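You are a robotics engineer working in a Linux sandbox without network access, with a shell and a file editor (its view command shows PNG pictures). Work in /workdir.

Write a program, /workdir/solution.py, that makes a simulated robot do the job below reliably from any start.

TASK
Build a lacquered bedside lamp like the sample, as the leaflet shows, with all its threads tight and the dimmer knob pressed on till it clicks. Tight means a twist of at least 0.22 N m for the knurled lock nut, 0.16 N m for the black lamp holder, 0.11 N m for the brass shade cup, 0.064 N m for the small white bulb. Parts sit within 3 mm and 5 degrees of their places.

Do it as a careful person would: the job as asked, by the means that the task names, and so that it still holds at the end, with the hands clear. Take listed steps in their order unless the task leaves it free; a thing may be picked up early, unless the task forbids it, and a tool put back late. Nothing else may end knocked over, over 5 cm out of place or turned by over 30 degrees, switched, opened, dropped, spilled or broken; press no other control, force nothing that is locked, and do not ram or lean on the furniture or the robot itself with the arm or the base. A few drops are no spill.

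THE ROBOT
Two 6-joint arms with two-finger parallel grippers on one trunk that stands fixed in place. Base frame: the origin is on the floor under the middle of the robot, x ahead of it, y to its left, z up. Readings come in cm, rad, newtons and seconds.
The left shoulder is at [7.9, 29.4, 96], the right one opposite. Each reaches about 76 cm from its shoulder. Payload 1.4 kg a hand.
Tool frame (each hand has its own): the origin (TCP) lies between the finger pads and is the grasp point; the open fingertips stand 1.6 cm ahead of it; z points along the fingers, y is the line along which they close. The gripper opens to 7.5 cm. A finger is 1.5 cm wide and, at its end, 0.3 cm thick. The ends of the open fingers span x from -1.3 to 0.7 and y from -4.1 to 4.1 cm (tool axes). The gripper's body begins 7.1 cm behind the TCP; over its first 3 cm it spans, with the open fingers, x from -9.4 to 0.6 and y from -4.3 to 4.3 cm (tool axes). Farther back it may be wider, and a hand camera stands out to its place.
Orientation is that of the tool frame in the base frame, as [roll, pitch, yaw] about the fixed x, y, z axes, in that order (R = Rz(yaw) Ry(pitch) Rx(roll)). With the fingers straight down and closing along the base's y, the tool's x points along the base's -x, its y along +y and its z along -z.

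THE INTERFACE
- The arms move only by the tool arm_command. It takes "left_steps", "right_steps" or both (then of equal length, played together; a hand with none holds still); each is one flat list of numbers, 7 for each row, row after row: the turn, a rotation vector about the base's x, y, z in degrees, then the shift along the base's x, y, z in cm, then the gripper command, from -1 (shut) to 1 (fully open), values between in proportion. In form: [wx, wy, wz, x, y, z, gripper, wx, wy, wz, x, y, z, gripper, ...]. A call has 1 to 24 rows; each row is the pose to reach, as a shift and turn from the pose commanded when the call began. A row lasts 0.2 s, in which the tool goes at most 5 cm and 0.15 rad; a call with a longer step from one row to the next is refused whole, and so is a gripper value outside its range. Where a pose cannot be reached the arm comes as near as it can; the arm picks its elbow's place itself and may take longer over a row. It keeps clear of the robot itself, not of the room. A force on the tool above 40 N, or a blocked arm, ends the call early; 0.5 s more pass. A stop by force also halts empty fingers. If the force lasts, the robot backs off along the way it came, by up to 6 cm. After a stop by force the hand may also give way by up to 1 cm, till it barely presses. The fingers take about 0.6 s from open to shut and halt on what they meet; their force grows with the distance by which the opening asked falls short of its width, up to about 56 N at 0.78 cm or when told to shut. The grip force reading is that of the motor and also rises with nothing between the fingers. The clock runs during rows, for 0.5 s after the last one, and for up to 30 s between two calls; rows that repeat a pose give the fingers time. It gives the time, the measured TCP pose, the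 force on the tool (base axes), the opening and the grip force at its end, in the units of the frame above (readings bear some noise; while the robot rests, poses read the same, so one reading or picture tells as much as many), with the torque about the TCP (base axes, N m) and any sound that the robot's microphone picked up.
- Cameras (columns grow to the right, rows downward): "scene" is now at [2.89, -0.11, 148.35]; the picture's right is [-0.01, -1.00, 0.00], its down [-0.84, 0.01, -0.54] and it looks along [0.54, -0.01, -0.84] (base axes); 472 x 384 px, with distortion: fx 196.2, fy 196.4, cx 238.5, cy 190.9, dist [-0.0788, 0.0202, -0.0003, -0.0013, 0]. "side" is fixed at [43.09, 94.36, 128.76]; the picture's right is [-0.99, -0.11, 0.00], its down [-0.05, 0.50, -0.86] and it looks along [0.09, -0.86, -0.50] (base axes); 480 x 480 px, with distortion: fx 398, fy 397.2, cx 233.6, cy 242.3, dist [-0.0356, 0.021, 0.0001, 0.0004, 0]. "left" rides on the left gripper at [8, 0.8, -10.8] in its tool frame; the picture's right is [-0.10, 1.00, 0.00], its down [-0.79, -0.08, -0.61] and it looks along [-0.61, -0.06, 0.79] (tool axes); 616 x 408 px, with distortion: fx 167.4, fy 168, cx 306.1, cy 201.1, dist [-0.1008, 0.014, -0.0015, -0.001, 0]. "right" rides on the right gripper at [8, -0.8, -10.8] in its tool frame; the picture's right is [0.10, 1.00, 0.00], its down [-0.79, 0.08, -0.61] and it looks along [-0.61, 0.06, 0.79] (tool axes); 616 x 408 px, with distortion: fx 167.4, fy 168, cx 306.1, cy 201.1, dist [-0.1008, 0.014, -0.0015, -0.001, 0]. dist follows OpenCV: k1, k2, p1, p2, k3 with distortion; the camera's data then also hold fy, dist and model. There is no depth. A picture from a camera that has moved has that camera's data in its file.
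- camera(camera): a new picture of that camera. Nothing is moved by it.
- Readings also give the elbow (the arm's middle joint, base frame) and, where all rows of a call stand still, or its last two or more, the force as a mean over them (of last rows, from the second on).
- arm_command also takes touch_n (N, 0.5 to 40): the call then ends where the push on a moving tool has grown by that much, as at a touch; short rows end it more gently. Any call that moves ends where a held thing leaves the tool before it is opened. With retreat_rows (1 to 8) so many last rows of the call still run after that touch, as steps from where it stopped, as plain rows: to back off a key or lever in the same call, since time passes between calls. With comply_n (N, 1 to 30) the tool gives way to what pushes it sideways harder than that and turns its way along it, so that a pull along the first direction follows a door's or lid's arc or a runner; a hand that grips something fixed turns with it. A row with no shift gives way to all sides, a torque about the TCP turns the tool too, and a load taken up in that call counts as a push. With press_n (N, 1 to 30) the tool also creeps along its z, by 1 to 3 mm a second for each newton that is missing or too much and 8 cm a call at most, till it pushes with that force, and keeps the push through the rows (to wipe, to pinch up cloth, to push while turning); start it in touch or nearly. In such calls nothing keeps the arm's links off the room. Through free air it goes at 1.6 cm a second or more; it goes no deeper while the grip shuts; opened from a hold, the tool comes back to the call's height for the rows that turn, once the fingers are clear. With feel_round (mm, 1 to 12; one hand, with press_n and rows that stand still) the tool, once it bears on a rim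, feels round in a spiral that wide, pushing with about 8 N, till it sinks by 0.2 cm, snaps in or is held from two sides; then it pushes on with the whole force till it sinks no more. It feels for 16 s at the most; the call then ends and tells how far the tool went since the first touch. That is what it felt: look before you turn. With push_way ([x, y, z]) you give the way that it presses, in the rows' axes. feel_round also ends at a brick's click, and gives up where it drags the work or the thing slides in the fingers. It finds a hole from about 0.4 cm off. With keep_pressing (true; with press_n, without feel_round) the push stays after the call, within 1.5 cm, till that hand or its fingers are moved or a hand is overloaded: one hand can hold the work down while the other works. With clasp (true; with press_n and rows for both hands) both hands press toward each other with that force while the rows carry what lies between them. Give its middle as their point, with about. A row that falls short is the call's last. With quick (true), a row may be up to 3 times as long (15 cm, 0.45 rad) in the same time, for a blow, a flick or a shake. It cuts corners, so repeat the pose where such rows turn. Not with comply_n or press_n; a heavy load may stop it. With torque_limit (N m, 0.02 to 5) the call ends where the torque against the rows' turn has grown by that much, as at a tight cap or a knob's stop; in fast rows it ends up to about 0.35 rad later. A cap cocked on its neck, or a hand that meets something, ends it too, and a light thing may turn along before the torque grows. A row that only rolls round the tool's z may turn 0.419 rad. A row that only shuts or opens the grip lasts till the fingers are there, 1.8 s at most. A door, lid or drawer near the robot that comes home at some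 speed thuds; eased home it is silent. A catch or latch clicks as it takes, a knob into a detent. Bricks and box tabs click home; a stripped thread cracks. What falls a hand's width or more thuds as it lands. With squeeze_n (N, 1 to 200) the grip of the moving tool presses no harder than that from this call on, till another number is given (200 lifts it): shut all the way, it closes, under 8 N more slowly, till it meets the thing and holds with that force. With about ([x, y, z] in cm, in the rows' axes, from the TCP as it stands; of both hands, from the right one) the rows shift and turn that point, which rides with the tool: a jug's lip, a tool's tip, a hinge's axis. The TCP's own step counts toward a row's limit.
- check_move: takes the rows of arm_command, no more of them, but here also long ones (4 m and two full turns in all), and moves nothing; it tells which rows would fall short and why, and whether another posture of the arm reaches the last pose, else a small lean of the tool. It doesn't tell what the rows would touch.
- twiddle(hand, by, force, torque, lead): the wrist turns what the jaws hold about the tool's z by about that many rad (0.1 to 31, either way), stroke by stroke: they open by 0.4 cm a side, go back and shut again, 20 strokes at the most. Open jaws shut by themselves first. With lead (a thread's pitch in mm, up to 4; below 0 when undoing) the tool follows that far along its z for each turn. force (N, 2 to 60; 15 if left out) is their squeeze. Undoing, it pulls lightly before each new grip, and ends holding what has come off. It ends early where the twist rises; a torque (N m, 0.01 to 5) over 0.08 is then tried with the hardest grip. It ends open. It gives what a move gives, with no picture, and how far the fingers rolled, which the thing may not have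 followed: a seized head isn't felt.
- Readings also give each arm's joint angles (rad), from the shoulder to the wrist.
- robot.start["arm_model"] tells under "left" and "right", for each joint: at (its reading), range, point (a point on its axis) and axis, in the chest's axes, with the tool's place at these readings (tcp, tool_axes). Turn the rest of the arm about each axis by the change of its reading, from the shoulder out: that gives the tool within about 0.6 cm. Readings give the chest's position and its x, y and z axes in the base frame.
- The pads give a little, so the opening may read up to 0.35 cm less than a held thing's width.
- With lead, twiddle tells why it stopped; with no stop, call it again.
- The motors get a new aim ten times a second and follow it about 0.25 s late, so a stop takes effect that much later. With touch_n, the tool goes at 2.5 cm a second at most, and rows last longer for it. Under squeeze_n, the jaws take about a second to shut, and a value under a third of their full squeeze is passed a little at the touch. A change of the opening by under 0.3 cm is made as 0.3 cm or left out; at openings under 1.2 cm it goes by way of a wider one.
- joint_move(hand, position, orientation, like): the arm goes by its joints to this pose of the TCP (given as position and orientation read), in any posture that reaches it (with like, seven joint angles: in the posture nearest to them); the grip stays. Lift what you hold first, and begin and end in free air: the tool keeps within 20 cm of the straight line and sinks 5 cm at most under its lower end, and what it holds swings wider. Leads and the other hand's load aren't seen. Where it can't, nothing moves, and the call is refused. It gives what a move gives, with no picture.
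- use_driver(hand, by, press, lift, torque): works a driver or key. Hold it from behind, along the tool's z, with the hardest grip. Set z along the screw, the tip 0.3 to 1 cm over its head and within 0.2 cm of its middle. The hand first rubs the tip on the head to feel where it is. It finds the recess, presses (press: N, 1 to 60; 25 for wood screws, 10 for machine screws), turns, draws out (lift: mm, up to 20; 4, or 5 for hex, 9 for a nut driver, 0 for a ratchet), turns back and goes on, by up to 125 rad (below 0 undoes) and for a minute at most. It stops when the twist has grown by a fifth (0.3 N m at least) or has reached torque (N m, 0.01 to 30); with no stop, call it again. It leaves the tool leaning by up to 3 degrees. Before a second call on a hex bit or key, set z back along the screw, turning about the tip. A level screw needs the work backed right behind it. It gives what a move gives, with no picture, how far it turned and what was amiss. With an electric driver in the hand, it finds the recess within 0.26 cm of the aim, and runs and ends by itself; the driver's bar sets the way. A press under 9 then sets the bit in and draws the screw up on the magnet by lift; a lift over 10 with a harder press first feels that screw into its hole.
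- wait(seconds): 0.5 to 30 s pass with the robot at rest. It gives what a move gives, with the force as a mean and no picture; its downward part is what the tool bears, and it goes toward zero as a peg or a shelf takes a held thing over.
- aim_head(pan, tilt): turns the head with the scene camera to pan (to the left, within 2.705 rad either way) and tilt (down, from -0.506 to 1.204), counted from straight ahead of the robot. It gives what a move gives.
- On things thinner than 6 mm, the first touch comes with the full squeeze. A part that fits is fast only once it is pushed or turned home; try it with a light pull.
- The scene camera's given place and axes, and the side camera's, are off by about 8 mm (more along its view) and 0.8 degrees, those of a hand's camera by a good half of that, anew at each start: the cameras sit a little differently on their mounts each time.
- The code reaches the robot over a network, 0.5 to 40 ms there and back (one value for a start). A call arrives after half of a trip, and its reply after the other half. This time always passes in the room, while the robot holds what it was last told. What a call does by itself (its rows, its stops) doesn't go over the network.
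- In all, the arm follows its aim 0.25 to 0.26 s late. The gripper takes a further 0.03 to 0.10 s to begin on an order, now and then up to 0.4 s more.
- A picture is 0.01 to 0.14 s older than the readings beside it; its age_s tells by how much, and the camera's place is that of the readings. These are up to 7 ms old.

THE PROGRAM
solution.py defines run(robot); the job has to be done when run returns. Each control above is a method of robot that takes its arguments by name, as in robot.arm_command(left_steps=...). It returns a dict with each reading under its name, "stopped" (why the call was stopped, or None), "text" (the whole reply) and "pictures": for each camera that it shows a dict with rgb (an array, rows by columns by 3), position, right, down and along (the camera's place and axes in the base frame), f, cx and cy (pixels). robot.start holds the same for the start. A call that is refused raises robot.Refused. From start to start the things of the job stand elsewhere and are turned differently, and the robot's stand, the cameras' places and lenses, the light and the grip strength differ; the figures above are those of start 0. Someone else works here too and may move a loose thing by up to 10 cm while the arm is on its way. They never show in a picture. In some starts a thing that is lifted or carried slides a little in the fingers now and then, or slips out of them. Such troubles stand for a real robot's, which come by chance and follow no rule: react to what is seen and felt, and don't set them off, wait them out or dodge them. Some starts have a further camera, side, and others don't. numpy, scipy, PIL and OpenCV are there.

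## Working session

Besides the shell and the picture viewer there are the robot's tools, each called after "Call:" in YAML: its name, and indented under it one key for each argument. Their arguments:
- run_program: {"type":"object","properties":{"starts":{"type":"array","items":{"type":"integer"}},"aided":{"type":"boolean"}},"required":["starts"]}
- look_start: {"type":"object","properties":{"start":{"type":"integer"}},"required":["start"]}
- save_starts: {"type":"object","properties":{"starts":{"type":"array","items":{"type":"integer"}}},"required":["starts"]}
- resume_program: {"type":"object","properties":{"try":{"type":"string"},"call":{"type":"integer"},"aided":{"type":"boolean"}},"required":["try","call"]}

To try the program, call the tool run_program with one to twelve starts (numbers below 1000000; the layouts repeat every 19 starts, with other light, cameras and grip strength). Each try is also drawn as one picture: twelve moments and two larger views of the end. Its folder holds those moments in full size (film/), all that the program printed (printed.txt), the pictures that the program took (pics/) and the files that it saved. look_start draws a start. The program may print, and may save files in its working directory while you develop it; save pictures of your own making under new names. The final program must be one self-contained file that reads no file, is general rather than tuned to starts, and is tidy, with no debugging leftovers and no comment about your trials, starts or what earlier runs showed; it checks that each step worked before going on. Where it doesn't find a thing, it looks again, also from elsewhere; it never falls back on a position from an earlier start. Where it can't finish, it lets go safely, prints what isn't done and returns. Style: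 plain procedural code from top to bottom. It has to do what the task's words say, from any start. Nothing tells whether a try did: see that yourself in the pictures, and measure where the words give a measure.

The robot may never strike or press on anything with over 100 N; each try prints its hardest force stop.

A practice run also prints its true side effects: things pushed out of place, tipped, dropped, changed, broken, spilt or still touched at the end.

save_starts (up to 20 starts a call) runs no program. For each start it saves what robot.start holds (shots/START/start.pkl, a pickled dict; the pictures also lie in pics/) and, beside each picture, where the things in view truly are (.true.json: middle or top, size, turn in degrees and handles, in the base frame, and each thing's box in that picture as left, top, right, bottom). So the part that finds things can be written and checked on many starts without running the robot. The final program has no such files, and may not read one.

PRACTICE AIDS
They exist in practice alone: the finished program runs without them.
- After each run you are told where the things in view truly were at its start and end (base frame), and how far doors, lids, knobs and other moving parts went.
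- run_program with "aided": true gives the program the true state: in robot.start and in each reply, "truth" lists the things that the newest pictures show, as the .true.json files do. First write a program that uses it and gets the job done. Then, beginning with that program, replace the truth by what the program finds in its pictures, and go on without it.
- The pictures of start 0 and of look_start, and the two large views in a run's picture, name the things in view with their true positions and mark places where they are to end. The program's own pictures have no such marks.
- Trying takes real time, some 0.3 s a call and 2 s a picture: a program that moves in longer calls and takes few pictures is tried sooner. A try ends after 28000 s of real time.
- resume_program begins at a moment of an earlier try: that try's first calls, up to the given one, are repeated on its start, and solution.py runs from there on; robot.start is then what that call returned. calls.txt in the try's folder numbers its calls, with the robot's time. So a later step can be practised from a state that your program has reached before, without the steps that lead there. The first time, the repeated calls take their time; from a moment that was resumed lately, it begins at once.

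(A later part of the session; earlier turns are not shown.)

```bash
cd /workdir && sed -n 290,545p src/30_vision.py
```

```text
def shows_colour(pictures, kind, pose):
    cloud = clouds(kind)[0]
    return colour_share(pictures, KINDS[kind][0], apply(pose, cloud.mean(0) + 0.75 * (cloud - cloud.mean(0))[::5]))


def known_outlines(picture, leave_out=None):
    """The colour and outline of each piece of the known things."""
    return [(KINDS[thing["kind"]][0], line) for thing in placed_things() if thing is not leave_out
            for line in outlines(picture, thing["kind"], room_pose(thing, picture["tools"])[0]) if line]


def hiding(picture, kind, pose):
    """The known outlines within which that of a thing in this frame cannot be made out."""
    cloud, eye = apply(pose, clouds(kind)[0]), picture["pose"][:3, 3]
    distance, lowest = np.linalg.norm(cloud.mean(0) - eye), cloud[:, 2].min()
    return [line for colour, line in picture["known"] if colour == KINDS[kind][0]
            or line[0][:, 2].max() > lowest + 0.5 and np.linalg.norm(line[0] - eye, axis=1).min() < distance]


def fit_outline(pictures, kind, pose, freedom, reaches=(5, 3, 2, 1.5)):
    """Shifts and turns a frame, as the columns of freedom allow, till a thing of that kind fits the pictures.

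    Gives how well it fits then, and the frame."""
    others = [hiding(picture, kind, pose) for picture in pictures]
    for reach in reaches:
        results = [compare(picture, kind, outlines(picture, kind, pose), lines, reach) for picture, lines in zip(pictures, others)]
        if not any(results):
            return 0.0, pose
        gaps, contrast, slopes = (np.concatenate(part) for part in zip(*filter(None, results)))
        weights = trust(gaps, contrast, reach)
        if weights.mean() < 0.12:
            return 0.0, pose
        slopes = np.c_[slopes[:, :3], slopes[:, 3:] - np.cross(pose[:3, 3], slopes[:, :3])] @ freedom
        step = -freedom @ np.linalg.solve(slopes.T @ (slopes * weights[:, None]) + np.eye(6), slopes.T @ (weights * gaps))
        pose = frame(pose[:3, 3] + step[:3], turn(step[3:]) @ pose[:3, :3])
    return weights.sum() / (len(weights) + 15) * min(1, 0.2 + 1.5 * shows_colour(pictures, kind, pose)), pose


def best_of(fits):
    return max(fits, key=lambda fit: fit[0], default=(0.0, None))


def try_kind(pictures, kind, point):
    """Fits an upright thing on the table near a point. The sample differs from the bare base by its shade."""
    score, pose = fit_outline(pictures, kind, frame([*point[:2], TABLE]), np.diag([1.0, 1, 0, 0, 0, 0]))
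    if kind in ("base", "sample") and score > 0 and not STATE["calibrated"]:
        shaded = colour_share(pictures, "yellow", apply(pose, np.linspace(21 * UP, 27 * UP, 10))) > 0.35
        score *= shaded == (kind == "sample")
    return score, pose


def follow_up(pictures, thing, sigma):
    """Looks round about a thing's believed place, in case it has moved by about sigma. Gives how well it fits the pictures."""
    carrier, pose = carrier_of(thing)[0], room_pose(thing)[0]
    freedom = np.kron(np.eye(2), carrier[:3, :3]) * sigma
    for picture in pictures:
        picture["known"] = known_outlines(picture, thing)
    near = fit_outline(pictures, thing["kind"], pose, 0.2 * freedom, (3, 2, 1.5))
    far = best_of(fit_outline(pictures, thing["kind"], pose, freedom, (reach, reach, 5, 3, 2, 1.5)) for reach in (6, 12))
    log("    follow", thing["name"], near[0], far[0], (np.linalg.inv(pose) @ far[1])[:3, 2:].T.ravel(), level=2)  #D
    if far[0] < near[0] + 0.08:
        return near[0]
    log("  MOVED", thing["name"], near[0], far[0], far[1][:3, 3] - pose[:3, 3], far[1][:3, 2], level=0)  #D
    put(thing, np.linalg.inv(carrier) @ far[1], 0.3 * np.array(sigma), thing["on"])
    return far[0]


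def colour_votes(pictures, colour, layer):
    """For each point of a level layer, the share of the pictures that show a colour there which no known thing accounts for."""
    votes, count = np.zeros(layer.shape[:2], np.float32), 0.7
    for picture in pictures:
        pixels, valid = seen_from_above(picture, layer, [
            line for own_colour, line in picture["known"] if own_colour == colour or line[0][:, 2].max() > layer[0, 0, 2]])
        masks = colour_masks(sample(picture["colours"], pixels))
        glossy_black = ~np.any([masks[name] for name in ("table", *HUES)], axis=0)
        votes += valid & (glossy_black if colour == "black" else masks[colour])
        count = count + valid
    return votes / count


def coloured_places(pictures, kind):
    """The points over the table, the likeliest first, round which a kind's colour shows that was not there at first."""
    grid, size, scores = GRID[::2, ::2] + np.array([0.6, 1.5, 3.0, 4.0])[:, None, None, None] * UP, radius_of(kind), []
    for layer in grid:
        now, before = (colour_votes(each, KINDS[kind][0], layer) for each in (pictures, STATE["first pictures"]))
        new = np.maximum(now - cv2.dilate(before, np.ones((3, 3))), 0) ** 2
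        scores.append(cv2.GaussianBlur(new, (0, 0), size) - 0.6 * cv2.GaussianBlur(new, (0, 0), 4 * size))
    scores, places = np.array(scores), []
    while scores.max() > 0.04 and len(places) < 4:
        places.append(grid[np.unravel_index(scores.argmax(), scores.shape)])
        scores[np.linalg.norm((grid - places[-1])[..., :2], axis=-1) < 1.5 * size + 1] = 0
    return places


def resting_pose(kind, point, tilt, heading, floor=TABLE):
    """The frame of a thing that lies on a floor with its middle over a point and its axis tilted toward a heading."""
    pose = frame(rotation=Rotation.from_euler("ZY", [heading, tilt], degrees=True).as_matrix())
    points = apply(pose, np.vstack(clouds(kind)))
    pose[:3, 3] = np.r_[point[:2] - 0.5 * height_of(kind) * pose[:2, 2], floor - points[:, 2].min()]
    return pose


def find_fallen(pictures, thing):
    """Looks for a thing in any way that it may have come to rest: upright, upside down, on its side, or on or against another."""
    kind, fits = thing["kind"], []
    for picture in pictures:
        picture["known"] = known_outlines(picture)
    flat, free = np.array([1, 1, 0, 0, 0, 0]), np.array([1, 1, 0.5, 0.15, 0.15, 0.15])
    for point in coloured_places(pictures, kind):
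        views = [picture for picture in pictures if sample(picture["free"], project(picture, point + CIRCLE[::8])).all()]
        views = sorted(views, key=lambda picture: np.linalg.norm(picture["pose"][:3, 3] - point))[:8]
        floor = max(TABLE, point[2] - height_of(kind) / 2)
        starts = [(resting_pose(kind, point, tilt, 0), flat, 0.03 * (tilt > 0)) for tilt in (0, 180)]
        starts += [(resting_pose(kind, point, tilt, 0, floor), free, 0.08 + 0.03 * (tilt > 0)) for tilt in (0, 180)]
        starts += [(resting_pose(kind, point, tilt, heading), free, 0.1) for tilt in (35, 90, 140) for heading in range(0, 360, 45)]
        for pose, freedom, doubt in starts:
            score, pose = fit_outline(views, kind, pose, np.diag(freedom), (7, 5, 4, 3, 2, 1.5))
            if points_of(thing, pose)[:, 2].min() > TABLE - 0.35:
                fits.append((score - doubt, pose, 0.3 * freedom))
    STATE["fits"] = fits  #D
    score, *found = best_of(fits)
    log("  fallen", thing["name"], score, found[0] is not None and (found[0][:3, 3], found[0][:3, 2]), level=0)  #D
    if score > 0.3:
        put(thing, *found)


def find_bulb(pictures, near=None):
    """The frame of the lying bulb, or None. It is bluer than the table and its shadow, and its cap is darker than its glass."""
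    colours, valid = top_view(pictures, 1.3)
    light = colours.mean(2).clip(0.5, 1.3)
    blue = ((colours[..., 2] - colours[..., :2].mean(2)) / light).clip(-0.02, 0.07)
    odd = (np.ptp(colours, axis=2) > 0.2).astype(np.float32) + 0.3 * ~valid
    if near is not None:
        odd += np.linalg.norm(GRID[..., :2] - near[:2], axis=2) > 7
    offsets, best = np.moveaxis(np.mgrid[-20:21, -20:21] * 0.25, 0, -1), (0.0, None)
    for heading in np.radians(np.arange(0, 360, 4)):
        along, across = offsets @ [np.cos(heading), np.sin(heading)], offsets @ [-np.sin(heading), np.cos(heading)]
        size = np.hypot(along / 2.0, across / 1.25)
        glass, cap = np.clip(5 - 5 * size, 0, 1), np.clip(2.8 - 4 * np.maximum(abs(along - 2.85), abs(across)), 0, 1)
        ring = ((size > 1.15) & (size < 1.9) | (np.hypot(along - 2.85, across) < 1.8)) & (np.hypot(along - 2.7, across) > 1.1) & (size > 1.15)
        glass, cap, ring = (part / part.sum() for part in (glass, cap, ring))
        score = sum(np.tanh(cv2.filter2D(image, -1, kernel) / scale) for image, kernel, scale in (
            (blue, glass - ring, 0.06), (blue, cap - ring, 0.08), (light, glass - ring, 0.4), (light, glass - cap, 0.5)))
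        score -= 2 * cv2.filter2D(odd, -1, glass + ring)
        cell = np.unravel_index(score.argmax(), score.shape)
        if score[cell] > best[0]:
            weights = np.exp(30 * (score - score[cell]))
            best = score[cell], lying_bulb((GRID * weights[..., None]).sum((0, 1)) / weights.sum(), heading)
    STATE["bulb score"] = best[0]  #D
    return best[1] if best[0] > 0.9 else None


def find_pin(pictures):
    """The frame of the knob's pin on the lamp's base, or None. Unlike a glare spot it stands out at one place in all pictures."""
    best = 0.0, None
    for angle in np.radians(np.arange(135, 225, 1.0)):
        pose, scores = frame([4.6 * np.cos(angle), 4.6 * np.sin(angle), 2.5]), []
        for picture in pictures:
            line, = outlines(picture, "pin", room_pose(first("base"))[0] @ pose)
            if line is not None and sample(picture["free"], line[1]).all():
                middle = line[1].mean(0)
                inside, outside = (sample(picture["colours"], middle + size * (line[1] - middle))[0] for size in (0.55, 1.5))
                ground = np.median(outside, axis=0)
                scores.append(np.linalg.norm(inside - ground, axis=1).mean() - np.linalg.norm(outside - ground, axis=1).mean())
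        score = np.sqrt(np.maximum(scores, 0)).sum() / (len(scores) + 1)
        best = max(best, (score, pose), key=lambda each: each[0])
    log("  pin", best[0], best[1] is not None and best[1][:3, 3])  #D
    return best[1] if best[0] > 0.15 else None


def search(pictures, wanted):
    """Looks in the pictures for the wanted upright things, and places those that it finds."""
    kinds, fits, sites = sorted({thing["kind"] for thing in wanted}), [], []
    spots = [spot for spot in find_spots(pictures)
             if all(np.linalg.norm(spot["point"][:2] - other[:2]) > 1 for other in STATE["clutter"])]
    for picture in pictures:
        picture["known"] = known_outlines(picture)
    for kind in kinds:
        for spot in find_spots(pictures, 3.9) if kind == "shade" else spots:
            views = [p for p in pictures if p["pose"][2, 3] - TABLE > 0.35 * np.linalg.norm(p["pose"][:3, 3] - spot["point"])]
            glaring = spot["colour"] == "white" and kind in ("disc", "spacer", "nut", "cup")
            if (spot["colour"] in (KINDS[kind][0], "any") or glaring) and 0.5 < spot["radius"] / radius_of(kind) < 2:
                fits.append((*try_kind(views, kind, spot["point"]), kind))
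    for score, pose, kind in sorted(fits, key=lambda fit: -fit[0]):
        gaps = [np.linalg.norm(site["place"] - pose[:3, 3]) for site in sites]
        near = [(gap, site) for gap, site in zip(gaps, sites) if gap < site["radius"] + 0.7 * radius_of(kind)]
        if not near:
            sites.append({"place": pose[:3, 3], "radius": radius_of(kind), kind: (score, pose)})
        elif near[0][0] < 1.5:
            near[0][1].setdefault(kind, (score, pose))
    STATE["sites"] = sites if len(wanted) > 10 else STATE.get("sites")  #D
    scores = np.array([[site.get(thing["kind"], [0])[0] for site in sites] for thing in wanted]).reshape(len(wanted), -1)
    for row, column in zip(*linear_sum_assignment(scores, maximize=True)):
        if scores[row, column] > 0.25:
            put(wanted[row], sites[column][wanted[row]["kind"]][1], [0.5, 0.5, 0, 0, 0, 0])


def missing_things():
    return [thing for thing in THINGS if thing["anchor"] is None and thing["kind"] != "bulb"]


def fit_of(pictures, thing):
    """How well a thing's outline fitted the pictures when the belief was last adjusted to them."""
    matches = np.array([picture["match"].get(thing["name"], (0, 0)) for picture in pictures])
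    return matches[:, 0] @ matches[:, 1] / (matches[:, 1].sum() + 5)


def first_sight(pictures):
    """Finds all things, and with them the errors of the arms and cameras."""
    THINGS[:] = [dict(name=f"{kind} {k}", kind=kind, anchor=None, on="table") for k, kind in enumerate(ALL_KINDS)]
    start = dict(BELIEF)
    align(pictures)
    for _ in range(2):
        for thing in THINGS:
            lose(thing)
        for _ in range(2):
            if missing_things():
                search(pictures, missing_things())
        size = len(start["mean"])
        mean, cov = BELIEF["mean"].copy(), BELIEF["cov"].copy()
        mean[:size], cov[:size, :size] = start["mean"], start["cov"]
        adjust(pictures, (4, 3, 2, 1.5), (mean, np.linalg.inv(cov)))
    place_bulb(pictures)
    spots = [spot for spot in find_spots(pictures) if spot["colour"] != "white"]
    STATE["clutter"] = [[*spot["point"][:2], spot["radius"], TABLE + 2.3, TABLE] for spot in spots]
    for picture in pictures:
        picture["known"] = known_outlines(picture)
    STATE.update({"calibrated": True, "first pictures": pictures})


def place_bulb(pictures):
    bulb = first("bulb")
    if bulb["on"] == "table":
        lose(bulb)
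        pose = find_bulb(pictures)
        if pose is not None:
            put(bulb, pose, [0] * 6)


def second_sight(pictures):
    """Finds out which things on the table are no longer where they were, and where they are now."""
    loose = [thing for thing in placed_things() if thing["on"] == "table" and thing["kind"] != "bulb"]
    for thing in loose:
        loosen(thing["name"], [0.1, 0.1, 0, 0, 0, 0])
    adjust(pictures)
    for thing in loose:
        if fit_of(pictures, thing) < 0.3:
            log("  gone", thing["name"], fit_of(pictures, thing))  #D
            lose(thing)
    if missing_things():
        search(pictures, missing_things())
        adjust(pictures)
    place_bulb(pictures)
```

```bash
cd /workdir && cat src/40_moves.py
```

```text
# ---------------------------------------------------------------- moving the arms

class Trouble(Exception):
    """A step has not gone as it should."""


def send(hand, commands, **options):
    """Plays a list of motor commands."""
    arm = ARM[hand]
    rows, last = [], arm["command"]
    for q in commands:
        before, after = chain(hand, last)[0], chain(hand, q)[0]
        count = int(max(np.linalg.norm(after[:3, 3] - before[:3, 3]) / 4.6,
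                        np.linalg.norm(turn_of(after[:3, :3] @ before[:3, :3].T)) / 0.14)) + 1
        rows += list(np.linspace(last, q, count + 1)[1:])
        last = q
    for batch in np.array_split(rows, (len(rows) + 23) // 24):
        origin, steps = chain(hand, arm["command"])[0], []
        for q in batch:
            pose = chain(hand, q)[0]
            steps += [*np.degrees(turn_of(pose[:3, :3] @ origin[:3, :3].T)), *(pose[:3, 3] - origin[:3, 3]), arm["grip"]]
        reply = STATE["robot"].arm_command(**{hand + "_steps": [float(value) for value in steps]}, **options)
        read(reply)
        arm["command"] = batch[-1]
        if reply["stopped"] or "out of reach" in reply["text"]:
            for each in HANDS if reply["stopped"] else [hand]:
                hold_still(each)
            raise Trouble(reply["stopped"] or f"the {hand} arm fell short of its place")


def hold_still(hand):
    """After a call that ended early: sees to it that the commanded pose is the one that the arm is in."""
    arm, reply = ARM[hand], STATE["reply"]
    arm["command"], arm["adrift"] = arm["motor"], True
    with contextlib.suppress(STATE["robot"].Refused):
        read(STATE["robot"].joint_move(hand=hand, position=list(reply[hand + "_position"]),
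                                       orientation=list(reply[hand + "_orientation"]), like=list(reply[hand + "_joint angles"])))
        arm["adrift"] = False


def lead(hand, step):
    """By how much the commands have to lead the joints for them to move that way against their friction."""
    forward, backward = ARM[hand]["friction"]
    return np.where(step > 0, forward, -backward)


def follow(hand, path, rest=1, **options):
    """Sets the jaws as they are wanted, then takes the arm along a list of motor angles."""
    arm = ARM[hand]
    last, commands = arm["motor"], [arm["command"]]
    for q in path:
        moving = np.abs(q - last) > 0.0008
        commands.append(np.where(moving, q + lead(hand, q - last), commands[-1]))
        last = np.where(moving, q, last)
    send(hand, commands + commands[-1:] * rest, **options)


def eased(count):
    return (1 - np.cos(np.arange(1, count + 1) * np.pi / count)) / 2


def row_count(before, after, pace):
    distance, angle = np.linalg.norm(after[:3, 3] - before[:3, 3]), np.linalg.norm(turn_of(after[:3, :3] @ before[:3, :3].T))
    return int(max(distance / 2.8, angle / 0.08) / pace) + 3


def sweep(hand, a, b):
    """A smooth path from one posture to another."""
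    count = max(row_count(chain(hand, a)[0], chain(hand, b)[0], 1.0), int(np.abs(b - a).max() / 0.08) + 3)
    return a + eased(count)[:, None] * (b - a)


def trace(hand, poses, **options):
    """Takes the tool through a list of frames."""
    path = [ARM[hand]["motor"]]
    for pose in poses:
        path.append(reach(hand, pose, path[-1], 0.025))
        if path[-1] is None:
            raise Trouble(f"the {hand} arm cannot reach along its way")
    follow(hand, path[1:], **options)


def glide(hand, goal, pace=0.5):
    """Takes the tool to a frame along a straight line."""
    start = tool_now(hand)
    shift, twist = goal[:3, 3] - start[:3, 3], turn_of(goal[:3, :3] @ start[:3, :3].T)
    trace(hand, [frame(start[:3, 3] + share * shift, turn(share * twist) @ start[:3, :3])
                 for share in eased(row_count(start, goal, pace))])


def relax(hand):
    """Commands the posture that the arm is in, so that friction holds it and it does not creep."""
    send(hand, [ARM[hand]["motor"]])


def settle(hand, point, goal, across, upright, tries=14):
    """Brings a point that rides with the tool near enough to the goal, with as few joints as will do.

    Joints jump when they break loose, so for a small step a joint backs off and comes again. Friction holds the others."""
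    arm, scale = ARM[hand], 1 / np.array([across, across, upright])
    for _ in range(tries):
        place = apply(tool_now(hand), point)
        error = (goal - place) * scale
        log("    settle", goal - place, (arm["command"] - arm["motor"]) * 1000, level=2)  #D
        if max(np.hypot(*error[:2]), abs(error[2])) < 1:
            return True
        _, axes, points = chain(hand, arm["motor"])
        levers = np.cross(axes, place - points) * scale
        for joints in ([3], [4], [3, 4], [1], [1, 3], [1, 4], [1, 3, 4]):
            step = np.zeros(6)
            step[joints] = np.linalg.lstsq(levers[joints].T, error, rcond=None)[0]
            if np.linalg.norm(error - step @ levers) < 0.7:
                break
        moving, small = step != 0, (step != 0) & (np.abs(step) < 0.5 * FRICTION)
        way, target = np.where(small, 1, np.sign(step)), arm["motor"] + step
        command = target + moving * lead(hand, way)
        back = np.where(small, target + 1.9 * lead(hand, -way), arm["motor"])
        send(hand, [back, back] * int(small.any()) + [(back + 3 * command) / 4, command, command])
        lag = np.clip(way * (command - arm["motor"]), 0.5 * FRICTION, 1.8 * FRICTION)
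        for k in joints:
            arm["friction"][int(way[k] < 0), k] += 0.3 * (lag[k] - arm["friction"][int(way[k] < 0), k])
    return False


def sink(hand, depth):
    """Lowers the tool by the shoulder alone, which bears only lightly on whatever is in the way."""
    arm = ARM[hand]
    tool, axes, points = chain(hand, arm["motor"])
    step = -depth / np.cross(axes[1], tool[:3, 3] - points[1])[2] * np.eye(6)[1]
    command = arm["motor"] + lead(hand, step) * np.eye(6)[1]
    send(hand, [command + share * step for share in (0, 0.4, 0.8, 1, 1)])


def wiggle(hand, size):
    """Circles the wrist's commands, so that a thing that bears lightly on a rim slides about on it."""
    arm = ARM[hand]
    middle = arm["command"] + [0, 0, 0, 0.012, 0, 0]
    circle = [middle + size * min(1, 0.4 + angle / 8) * np.array([0, 0, 0, 0.045 * np.sin(angle), 0.033 * np.cos(angle), 0])
              for angle in np.arange(0, 13, np.pi / 3)]
    send(hand, circle + [arm["command"]])


def grip_for(width):
    return float(np.clip(width / 3.75 - 1, -1, 1))


def set_jaws(hand, width, **options):
    """Opens or shuts the fingers to a width."""
    arm = ARM[hand]
    if np.abs(arm["command"] - arm["motor"]).max() > 0.005:
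        relax(hand)
    arm["grip"] = grip_for(width)
    send(hand, [arm["command"]] * 2, **options)


# ---------------------------------------------------------------- keeping clear

def spread(corners, count):
    """Points along all lines between the corners."""
    a, b = np.triu_indices(len(corners), 1)
    return np.vstack([corners, *np.linspace(corners[a], corners[b], count + 2)[1:-1]])


def hand_points(hand, width):
    """Points all over a hand and what it holds, in the tool frame."""
    pieces = [spread(piece, 4) for piece in fingers(width)] + [spread(piece, 2) for piece in BODY]
    for thing in placed_things():
        if thing["on"] == hand:
            pieces += [apply(pose_of(thing), cloud[::4]) for cloud in clouds(thing["kind"])]
    return np.vstack(pieces)


def obstacles(leave_out=()):
    """Everything that stands on the table, as upright cylinders: x, y, radius, and the heights of top and bottom."""
    result = list(STATE.get("clutter", []))
    for thing in placed_things():
        if thing["on"] not in HANDS and thing["name"] not in leave_out:
            for cloud in clouds(thing["kind"]):
                points = apply(room_pose(thing)[0], cloud)
                middle = points[:, :2].mean(0)
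                result.append([*middle, np.linalg.norm(points[:, :2] - middle, axis=1).max(), points[:, 2].max(), TABLE])
    return np.array(result).reshape(-1, 5)


def arm_cylinders(hand):
    """Upright cylinders that hold an arm."""
    tool, _, joints = chain(hand, ARM[hand]["motor"] + value(hand + " offset"), stand_of(hand))
    places = np.vstack([apply(tool, [[0, 0, 0], [-2, 0, -4], [-4.5, 0, -8], [8.9, 0, -12]]), joints[4:], np.linspace(joints[1], joints[3], 8),
                        np.linspace(joints[2], joints[3], 5)])
    radii = np.r_[4, 5, 5.5, 2.5, np.full(len(places) - 4, 5.0)]
    return np.c_[places[:, :2], radii, places[:, 2] + radii, places[:, 2] - radii]


def other(hand):
    return HANDS[hand == "left"]


def clearance(hand, q, points, cylinders, floor=TABLE):
    """How far an arm in this posture keeps from the cylinders and the table."""
    tool, _, joints = chain(hand, q + value(hand + " offset"), stand_of(hand))
    spine = np.vstack([np.linspace(joints[k], joints[k + 1], count) for k, count in ((2, 8), (3, 3), (4, 3))])
    places = np.vstack([apply(tool, points), spine])
    thickness = np.r_[np.zeros(len(points)), np.full(len(spine), 4.5)]
    beside = np.hypot(places[:, :1] - cylinders[:, 0], places[:, 1:2] - cylinders[:, 1]) - cylinders[:, 2]
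    beyond = np.maximum(places[:, 2:] - cylinders[:, 3], cylinders[:, 4] - places[:, 2:])
    gaps = np.minimum(np.maximum(beside, beyond).min(1, initial=99), places[:, 2] - floor)
    offsets = places[:len(points)] - joints[0]
    return min((gaps - thickness).min(), np.maximum(np.hypot(*offsets.T[:2]) - 15, offsets[:, 2] - 3).min())


def find_way(hand, goal, room):
    """Postures from the present one to the goal with a clear way between them, or None."""
    arm, cylinders = ARM[hand], np.vstack([obstacles(), arm_cylinders(other(hand))])
    start, points = arm["motor"], hand_points(hand, max(arm["width"], 3.75 * (arm["grip"] + 1)))
    ends = [(chain(hand, q)[0][:3, 3], clearance(hand, q, points, cylinders) - 0.3) for q in (start, goal)]

    def is_clear(a, b):
        for q in np.linspace(a, b, int(np.abs(b - a).max() / 0.035) + 3)[1:-1]:
            place = chain(hand, q)[0][:3, 3]
            if clearance(hand, q, points, cylinders) < min(room, *(gap + 0.2 * np.linalg.norm(place - end) for end, gap in ends)):
                return False
        return True

    if is_clear(start, goal):
        return [start, goal]
    chance, (low, high) = np.random.default_rng(0), arm["range"].T
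    scatter = chance.uniform(0.1, 0.7, (600, 1)) * chance.normal(size=(600, 6)) * [0.5, 1, 1, 0.7, 0.3, 0.1]
    vias = np.clip(start + chance.uniform(size=(600, 1)) * (goal - start) + scatter, low + [0.1, 0.1, 0.5, 0.1, 0.5, 0.1], high - 0.1)
    for via in sorted(vias, key=lambda q: np.linalg.norm(q - start) + np.linalg.norm(q - goal)):
        if chain(hand, via)[0][0, 3] > 20 and clearance(hand, via, points, cylinders) > room and is_clear(via, goal) and is_clear(start, via):
            log("    via", chain(hand, via)[0][:3, 3], level=2)  #D
            return [start, via, goal]
    return None


def arms_gap(hand, goal):
    return clearance(hand, goal, hand_points(hand, 7.5), arm_cylinders(other(hand)), 0)


def travel(hand, goal, room=3.0):
    """Takes an arm to a posture along a clear way; for the working arm the other one makes room."""
    if goal is None:
        raise Trouble(f"the {hand} arm cannot reach its place")
    way = find_way(hand, goal, room) if arms_gap(hand, goal) > 1 else None
    if way is None and hand == STATE["busy"]:
        park(other(hand))
    way = way or find_way(hand, goal, room) or find_way(hand, goal, 1.0)
    if way is None:
        raise Trouble(f"the {hand} arm finds no clear way")
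    follow(hand, [q for a, b in zip(way, way[1:]) for q in sweep(hand, a, b)])
    if ARM[hand].get("adrift"):
        hold_still(hand)


def shoulder_bearing(hand, point):
    """The heading from an arm's shoulder to a point, in degrees."""
    offset = point[:2] - apply(ARM[hand]["chest"], ARM[hand]["point"][0])[:2]
    return np.degrees(np.arctan2(offset[1], offset[0]))


def within_reach(hand, goal):
    return np.linalg.norm(apply(goal, [-4, 0, -13]) - apply(ARM[hand]["chest"], ARM[hand]["point"][1])) < 62


def posture_for(hand, goal):
    """Motor angles for a tool frame with the elbow up, or None."""
    return reach(hand, goal, np.array([-np.radians(shoulder_bearing(hand, goal[:3, 3])), 0.9, 1.3, 0.5, 1.57, 0]))


def side_pose(hand, x, y, z, tilt, heading):
    """A tool frame as given for the left hand, mirrored for the right one."""
    side = 1 if hand == "left" else -1
    return hand_pose([x, y * side, z], tilt, heading * side)


def parking_posture(hand):
    return posture_for(hand, side_pose(hand, 22, 42, 99, 10, -15))


def is_parked(hand):
    return np.abs(parking_posture(hand) - ARM[hand]["motor"]).max() < 0.15


def park(hand):
    if not is_parked(hand):
        travel(hand, parking_posture(hand))
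```

```bash
cd /workdir && sed -n 1,300p src/50_job.py
```

```text
# ---------------------------------------------------------------- looking

VIEWS = [(36, 40, 97, 5, 5), (46, 36, 97, 20, -15), (46, 20, 98, 40, 15), (42, 9, 97, 20, -10), (33, 14, 97, 0, -45),
         (46, 28, 99, 45, -40), (22, 42, 99, 10, -15)]


def photograph(camera):
    return develop(STATE["robot"].camera(camera=camera)["pictures"][camera], camera)


def look(*cameras, reaches=(4, 2.5, 1.5)):
    """Takes pictures and fits the belief to them."""
    forget_wobbles()
    pictures = [photograph(camera) for camera in cameras]
    adjust(pictures, reaches)
    keep_pictures(pictures)  #D
    return pictures


def survey():
    """Looks over the whole table with all cameras."""
    for hand in HANDS:
        park(hand)
    forget_wobbles()
    pictures = [photograph("scene")]
    for hand in HANDS:
        ARM[hand]["grip"] = 1.0
        for view in VIEWS:
            goal = posture_for(hand, side_pose(hand, *view))
            if goal is not None and clearance(hand, goal, hand_points(hand, 7.5), obstacles()) > 2.5:
                travel(hand, goal)
                pictures.append(photograph(hand))
    (second_sight if STATE["calibrated"] else first_sight)(pictures)
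    keep_pictures(pictures[:1], pictures)  #D


def level_way(heading):
    return np.array([np.cos(np.radians(heading)), np.sin(np.radians(heading)), 0])


def raised(pose, height):
    return frame(height * UP) @ pose


def on_lamp(height, offset=0):
    """A point at a height over the foot of the lamp's base, on its axis or offset from that."""
    return apply(room_pose(first("base"))[0], height * UP + offset)


def watch(hand, point):
    """Brings a hand to where its camera sees both a point and the lamp's base, from its own side."""
    for back, swing in ((10, 15), (12, 15), (14, 0), (18, 0)):
        heading = shoulder_bearing(hand, point) + (swing if hand == "right" else -swing)
        goal = posture_for(hand, hand_pose(point - back * level_way(heading) + 1.5 * UP, 40, heading))
        if goal is not None and arms_gap(hand, goal) > 1.5:
            log("    watch", back, swing, arms_gap(hand, goal), level=2)  #D
            break
    if goal is None or np.abs(goal - ARM[hand]["motor"]).max() > 0.08:
        ARM[hand]["grip"] = 1.0
        travel(hand, goal)
        relax(hand)


def find_lamp_again(hand):
    """Looks at the lamp after work that may have shifted it."""
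    watch(hand, on_lamp(15))
    loosen(first("base")["name"], [0.3, 0.3, 0, 0, 0, 0])
    pictures = look(hand, reaches=(9, 6, 4, 2.5, 1.5))
    log("  lamp", on_lamp(0), pictures[0]["match"], level=1)  #D
    if fit_of(pictures, first("base")) < 0.4:
        raise Trouble("the lamp is not where it was")


# ---------------------------------------------------------------- picking up and setting down

# For each kind: the width between the fingers, and the height over its foot of its waist, where the fingers take it.
GRIPS = {"cone": (5.6, 0.35), "disc": (4.7, 0.42), "red bead": (4.0, 0.9), "green bead": (4.0, 0.9), "blue bead": (4.0, 0.9),
         "spacer": (2.5, 0.4), "vase": (5.3, 1.2), "neck": (3.6, 0.4), "nut": (2.9, 0.43), "holder": (3.0, 0.8),
         "cup": (5.6, 0.8), "bulb": (2.65, 3.6), "shade": (4.9, 3.9), "crown": (5.5, 1.0), "knob": (1.9, 0.6)}


def wrapped(angle):
    return (angle + 180) % 360 - 180


def grip_pose(waist, tilt, heading, floor=TABLE):
    """The tool frame in which the fingertips reach a little past a thing's waist, but keep above the floor."""
    corner, middle = (0.7 if tilt > 0 else -0.5), 0.1 + 0.6 * np.tanh(tilt / 20)
    height = max(waist[2] - 0.6, floor + 0.13) + (corner - middle) * np.sin(np.radians(tilt))
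    ahead = np.interp(tilt, [-30, 0, 45, 65], [-0.1, 0, 0.1, 0.45]) * level_way(heading)
    return hand_pose([*(waist + ahead)[:2], height], tilt, heading) @ frame([-middle, 0, -1.6])


def waist_of(thing):
    return apply(room_pose(thing)[0], GRIPS[thing["kind"]][1] * UP)


def held_frame(thing, tool):
    """A thing's frame in the tool's, once the jaws have shut on it and brought it square between them."""
    held, waist = np.linalg.inv(tool) @ room_pose(thing)[0], GRIPS[thing["kind"]][1] * UP
    middle, axis = apply(held, waist) * [1, 0, 1], held[:3, 2] * [1, 0, 1]
    axis /= np.linalg.norm(axis)
    return frame(middle, np.c_[np.cross([0, 1, 0], axis), [0, 1, 0], axis]) @ frame(-waist)


def lean_of(held):
    """The tilt of the tool at which a thing, held in that frame of the tool's, is upright."""
    return np.degrees(np.arctan2(-held[0, 2], -held[2, 2]))


def upright_pose(held, foot, heading):
    """The tool frame that holds a thing upright with its foot there."""
    rotation = hand_pose([0, 0, 0], lean_of(held), heading)[:3, :3]
    rotation = turn(np.cross(rotation @ held[:3, 2], UP)) @ rotation
    return frame(foot - rotation @ held[:3, 3], rotation)


def is_lying(thing):
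    return abs(room_pose(thing)[0][2, 2]) < 0.9


def axis_heading(pose):
    return np.degrees(np.arctan2(pose[1, 2], pose[0, 2]))


def grip_options(thing):
    """All ways in which a hand can take a thing from the table: cost, hand, tilt and heading."""
    pose, waist, cylinders, options = room_pose(thing)[0], waist_of(thing), obstacles([thing["name"]]), []
    for hand in HANDS:
        points, bearing = hand_points(hand, min(GRIPS[thing["kind"]][0] + 1.8, 7.5)), shoulder_bearing(hand, waist)
        headings = [(0, bearing + swing) for swing in range(-75, 76, 15)]
        if is_lying(thing):
            skews = (0, -20, 20, -40, 40) if thing["kind"] == "bulb" else (0,)
            headings = [(abs(skew) / 10, axis_heading(pose) + side + skew) for side in (0, 180) for skew in skews]
        for extra, heading in headings:
            for tilt in range(20 if pose[2, 2] > 0.9 else -28, 70, 4):
                tool = grip_pose(waist, tilt, heading)
                gap = apply(tool, np.vstack(BODY))[:, 2].min() - TABLE
                low = posture_for(hand, tool) if gap > 0.25 and within_reach(hand, tool) else None
                high = reach(hand, raised(tool, 4), low)
                if high is not None:
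                    gap = min(gap, clearance(hand, low, points, cylinders, 0))
                    cost = abs(wrapped(heading - bearing)) / 40 + 4 * max(0, 1.2 - gap) + 5 * max(0, 0.8 - high[2])
                    if gap > 0.25:
                        options.append((cost + extra + 0.3 * (hand != STATE["busy"]), hand, tilt, heading))
    return options


def plan_grip(thing, options, place, liked):
    """The option with which a thing can best be stood upright in a place, at about the liked tilt; None if none will do."""
    plans = []
    for cost, hand, tilt, heading in options:
        held = held_frame(thing, grip_pose(waist_of(thing), tilt, heading))
        lean = lean_of(held)
        there = posture_for(hand, upright_pose(held, place, shoulder_bearing(hand, place))) if liked - 28 < lean < 96 else None
        if there is not None:
            plans.append((cost + abs(lean - liked) / 10 + 5 * max(0, 0.8 - there[2]), hand, tilt, heading))
    log("  plan", thing["name"], min(plans, default=None))  #D
    return min(plans)[1:] if plans and min(plans)[0] < 5 else None


def come_down(hand, goal):
    """Brings the tool from just above onto a point near the table, along the shoulder's arc."""
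    tool, axes, points = chain(hand, ARM[hand]["motor"])
    arc = np.cross(axes[1], tool[:3, 3] - points[1])
    settle(hand, np.zeros(3), goal + 0.7 * arc / arc[2], 0.2, 0.3)
    return settle(hand, np.zeros(3), goal, 0.17, 0.15)


def check_place(hand, thing):
    """Looks at a thing from close by, to see that it is still there and just where."""
    if thing["kind"] == "bulb":
        near = waist_of(thing)
        lose(thing)
        pose = find_bulb(look(hand), near)
        log("  bulb", STATE["bulb score"], near, pose is not None and (apply(pose, 3.6 * UP), axis_heading(pose)))  #D
        if pose is None:
            raise Trouble("the bulb is not where it was")
        put(thing, pose, [0] * 6)
        return
    loosen(thing["name"], [0.1, 0.1, 0, 0, 0, 0])
    pictures = look(hand)
    log("  hover", pictures[0]["match"].get(thing["name"]), value(thing["name"])[:2], shows_colour(pictures, thing))  #D
    if fit_of(pictures, thing) < 0.25 or shows_colour(pictures, thing) < 0.25:
        raise Trouble(f"the {thing['kind']} is not where it was")


def pick(thing, hand, tilt, heading):
    """Takes a thing from the table."""
    width, pose = GRIPS[thing["kind"]][0], room_pose(thing)[0]
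    STATE["busy"], ARM[hand]["grip"] = hand, grip_for(width + 1.8)
    above = points_of(thing, pose)[:, 2].max() - waist_of(thing)[2] + 3
    travel(hand, posture_for(hand, raised(grip_pose(waist_of(thing), tilt, heading), above)))
    check_place(hand, thing)
    if is_lying(thing):
        heading += np.clip(wrapped(axis_heading(room_pose(thing)[0]) - axis_heading(pose)), -20, 20)
    glide(hand, raised(grip_pose(waist_of(thing), tilt, heading), 0.7))
    picture, = look(hand)
    log("  low", picture["match"].get(thing["name"]), value(thing["name"])[:2])  #D
    left = come_down(hand, grip_pose(waist_of(thing), tilt, heading)[:3, 3])
    set_jaws(hand, 0, squeeze_n=25 if thing["kind"] in ("bulb", "shade") else 40)
    held = held_frame(thing, tool_now(hand))
    log("  gripped", left, ARM[hand]["width"], STATE["reply"][hand + "_gripper_force"], held[:3, 3], held[:3, 2])  #D
    if abs(ARM[hand]["width"] - width - 0.05) > 0.45:
        raise Trouble(f"the fingers did not shut on the {thing['kind']}")
    put(thing, held, [0.2, 0.15, 0.2, 0.04, 0.03, 0.04] if is_lying(thing) else [0.1, 0.05, 0.1, 0.005, 0.01, 0.005], hand)
    glide(hand, raised(tool_now(hand), 4))
    picture, = look(hand)
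    log("  lifted", picture["match"].get(thing["name"]), ARM[hand]["width"], value(thing["name"]))  #D


def free_spots(thing, hand):
    """Places on the table with room around them and handy for that hand, the best first."""
    cylinders, shoulder = obstacles([thing["name"]]), apply(ARM[hand]["chest"], ARM[hand]["point"][0])
    spots = np.array([[x, y, TABLE] for x in range(36, 55, 3) for y in range(-42, 43, 3)])
    gaps = (np.linalg.norm(spots[:, None, :2] - cylinders[:, :2], axis=2) - cylinders[:, 2]).min(1)
    costs = np.abs(np.linalg.norm((spots - shoulder)[:, :2], axis=1) - 39) / 4 - np.minimum(gaps, 9)
    return [spots[k] for k in np.argsort(costs) if gaps[k] > radius_of(thing["kind"]) + 2][:8]


def setting_pose(thing, held, spot, tilt, heading):
    """The tool frame in which a held thing is over a spot and it or the hand all but touches the table, and the thing's height."""
    tool = hand_pose([0, 0, 0], tilt, heading)
    lowest = points_of(thing, tool @ held)[:, 2].min()
    rise = max(0.1 - lowest, 0.1 - apply(tool, FINGER)[:, 2].min(), 0.7 - apply(tool, np.vstack(BODY))[:, 2].min())
    tool[:3, 3] = spot + rise * UP - apply(tool @ held, GRIPS[thing["kind"]][1] * UP) * [1, 1, 0]
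    return tool, lowest + rise


def plan_shift(thing, options):
    """How to take a thing and set it down so that it is handier: the option for the grip, and the tool's frame at the end."""
    plans, cylinders = [], obstacles([thing["name"]])
    nearer = min(HANDS, key=lambda hand: abs(shoulder_bearing(hand, on_lamp(0))))
    for cost, hand, tilt, heading in options:
        held = held_frame(thing, grip_pose(waist_of(thing), tilt, heading))
        for swing in range(-90, 91, 30):
            if thing["kind"] == "bulb":
                ends = [(abs(wrapped(swing + 180 * (lean_of(held) < tilt))) / 30 + abs(tilt) / 20, tilt)]
            else:
                ends = [(abs(lean_of(held) - end) / 8, end) for end in {tilt, *range(-64, 84, 8)}]
            for left, end in ends:
                drop = setting_pose(thing, held, np.zeros(3), end, 0)[1]
                plans.append((cost + left + drop + abs(swing) / 60, hand, tilt, heading, end, swing, held))
    spots = {hand: free_spots(thing, hand if is_lying(thing) else nearer) for hand in HANDS}
    for _, hand, tilt, heading, end, swing, held in sorted(plans, key=lambda plan: plan[0])[:300]:
        for spot in spots[hand]:
            tool = setting_pose(thing, held, spot, end, shoulder_bearing(hand, spot) + swing)[0]
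            low = posture_for(hand, tool) if within_reach(hand, tool) else None
            if reach(hand, raised(tool, 4), low) is not None and clearance(hand, low, hand_points(hand, 7.5), cylinders, 0) > 1:
                log("  shift", thing["name"], hand, tilt, heading, "->", spot, end, swing, "lean", lean_of(held))  #D
                return (hand, tilt, heading), tool
    raise Trouble(f"no hand can take the {thing['kind']}")


def let_go(hand, thing, pose, on, sigma):
    """Opens the fingers on a thing that then has that frame."""
    set_jaws(hand, min(GRIPS[thing["kind"]][0] + 1.4, 7.5))
    put(thing, pose, sigma, on)


def set_down(hand, thing, tool):
    """Sets a held thing down on the table."""
    travel(hand, posture_for(hand, raised(tool, 4)))
    glide(hand, raised(tool, 0.7))
    come_down(hand, tool[:3, 3])
    let_go(hand, thing, room_pose(thing)[0], "table", [0.2, 0.2, 0.1, 0, 0, 0])
    glide(hand, raised(tool, 4))


def fetch(thing, place, liked=42):
    """Gets a thing into a hand that can stand it upright in a place, by way of the table if need be; gives that hand."""
    for _ in range(5):
        if thing["anchor"] is None:
            raise Trouble(f"the {thing['kind']} is not to be seen")
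        options = grip_options(thing)
        plan = plan_grip(thing, options, place, liked)
        if plan:
            pick(thing, *plan)
            return plan[0]
        plan, tool = plan_shift(thing, options)
        pick(thing, *plan)
        set_down(plan[0], thing, tool)
        check_place(plan[0], thing)
    raise Trouble(f"no hand gets a good hold of the {thing['kind']}")


# ---------------------------------------------------------------- putting on

# Heights over the foot of the lamp's base.
ROD_TOP, HOLDER_TOP = 19.5, 22.2
THICKNESS = {"cone": 1.8, "disc": 0.9, "green bead": 1.8, "red bead": 1.8, "blue bead": 1.8, "spacer": 0.8, "vase": 3.2, "neck": 1.4}


def heading_of(hand):
    across = tool_now(hand)[:3, 1]
    return np.degrees(np.arctan2(-across[0], across[1]))
```

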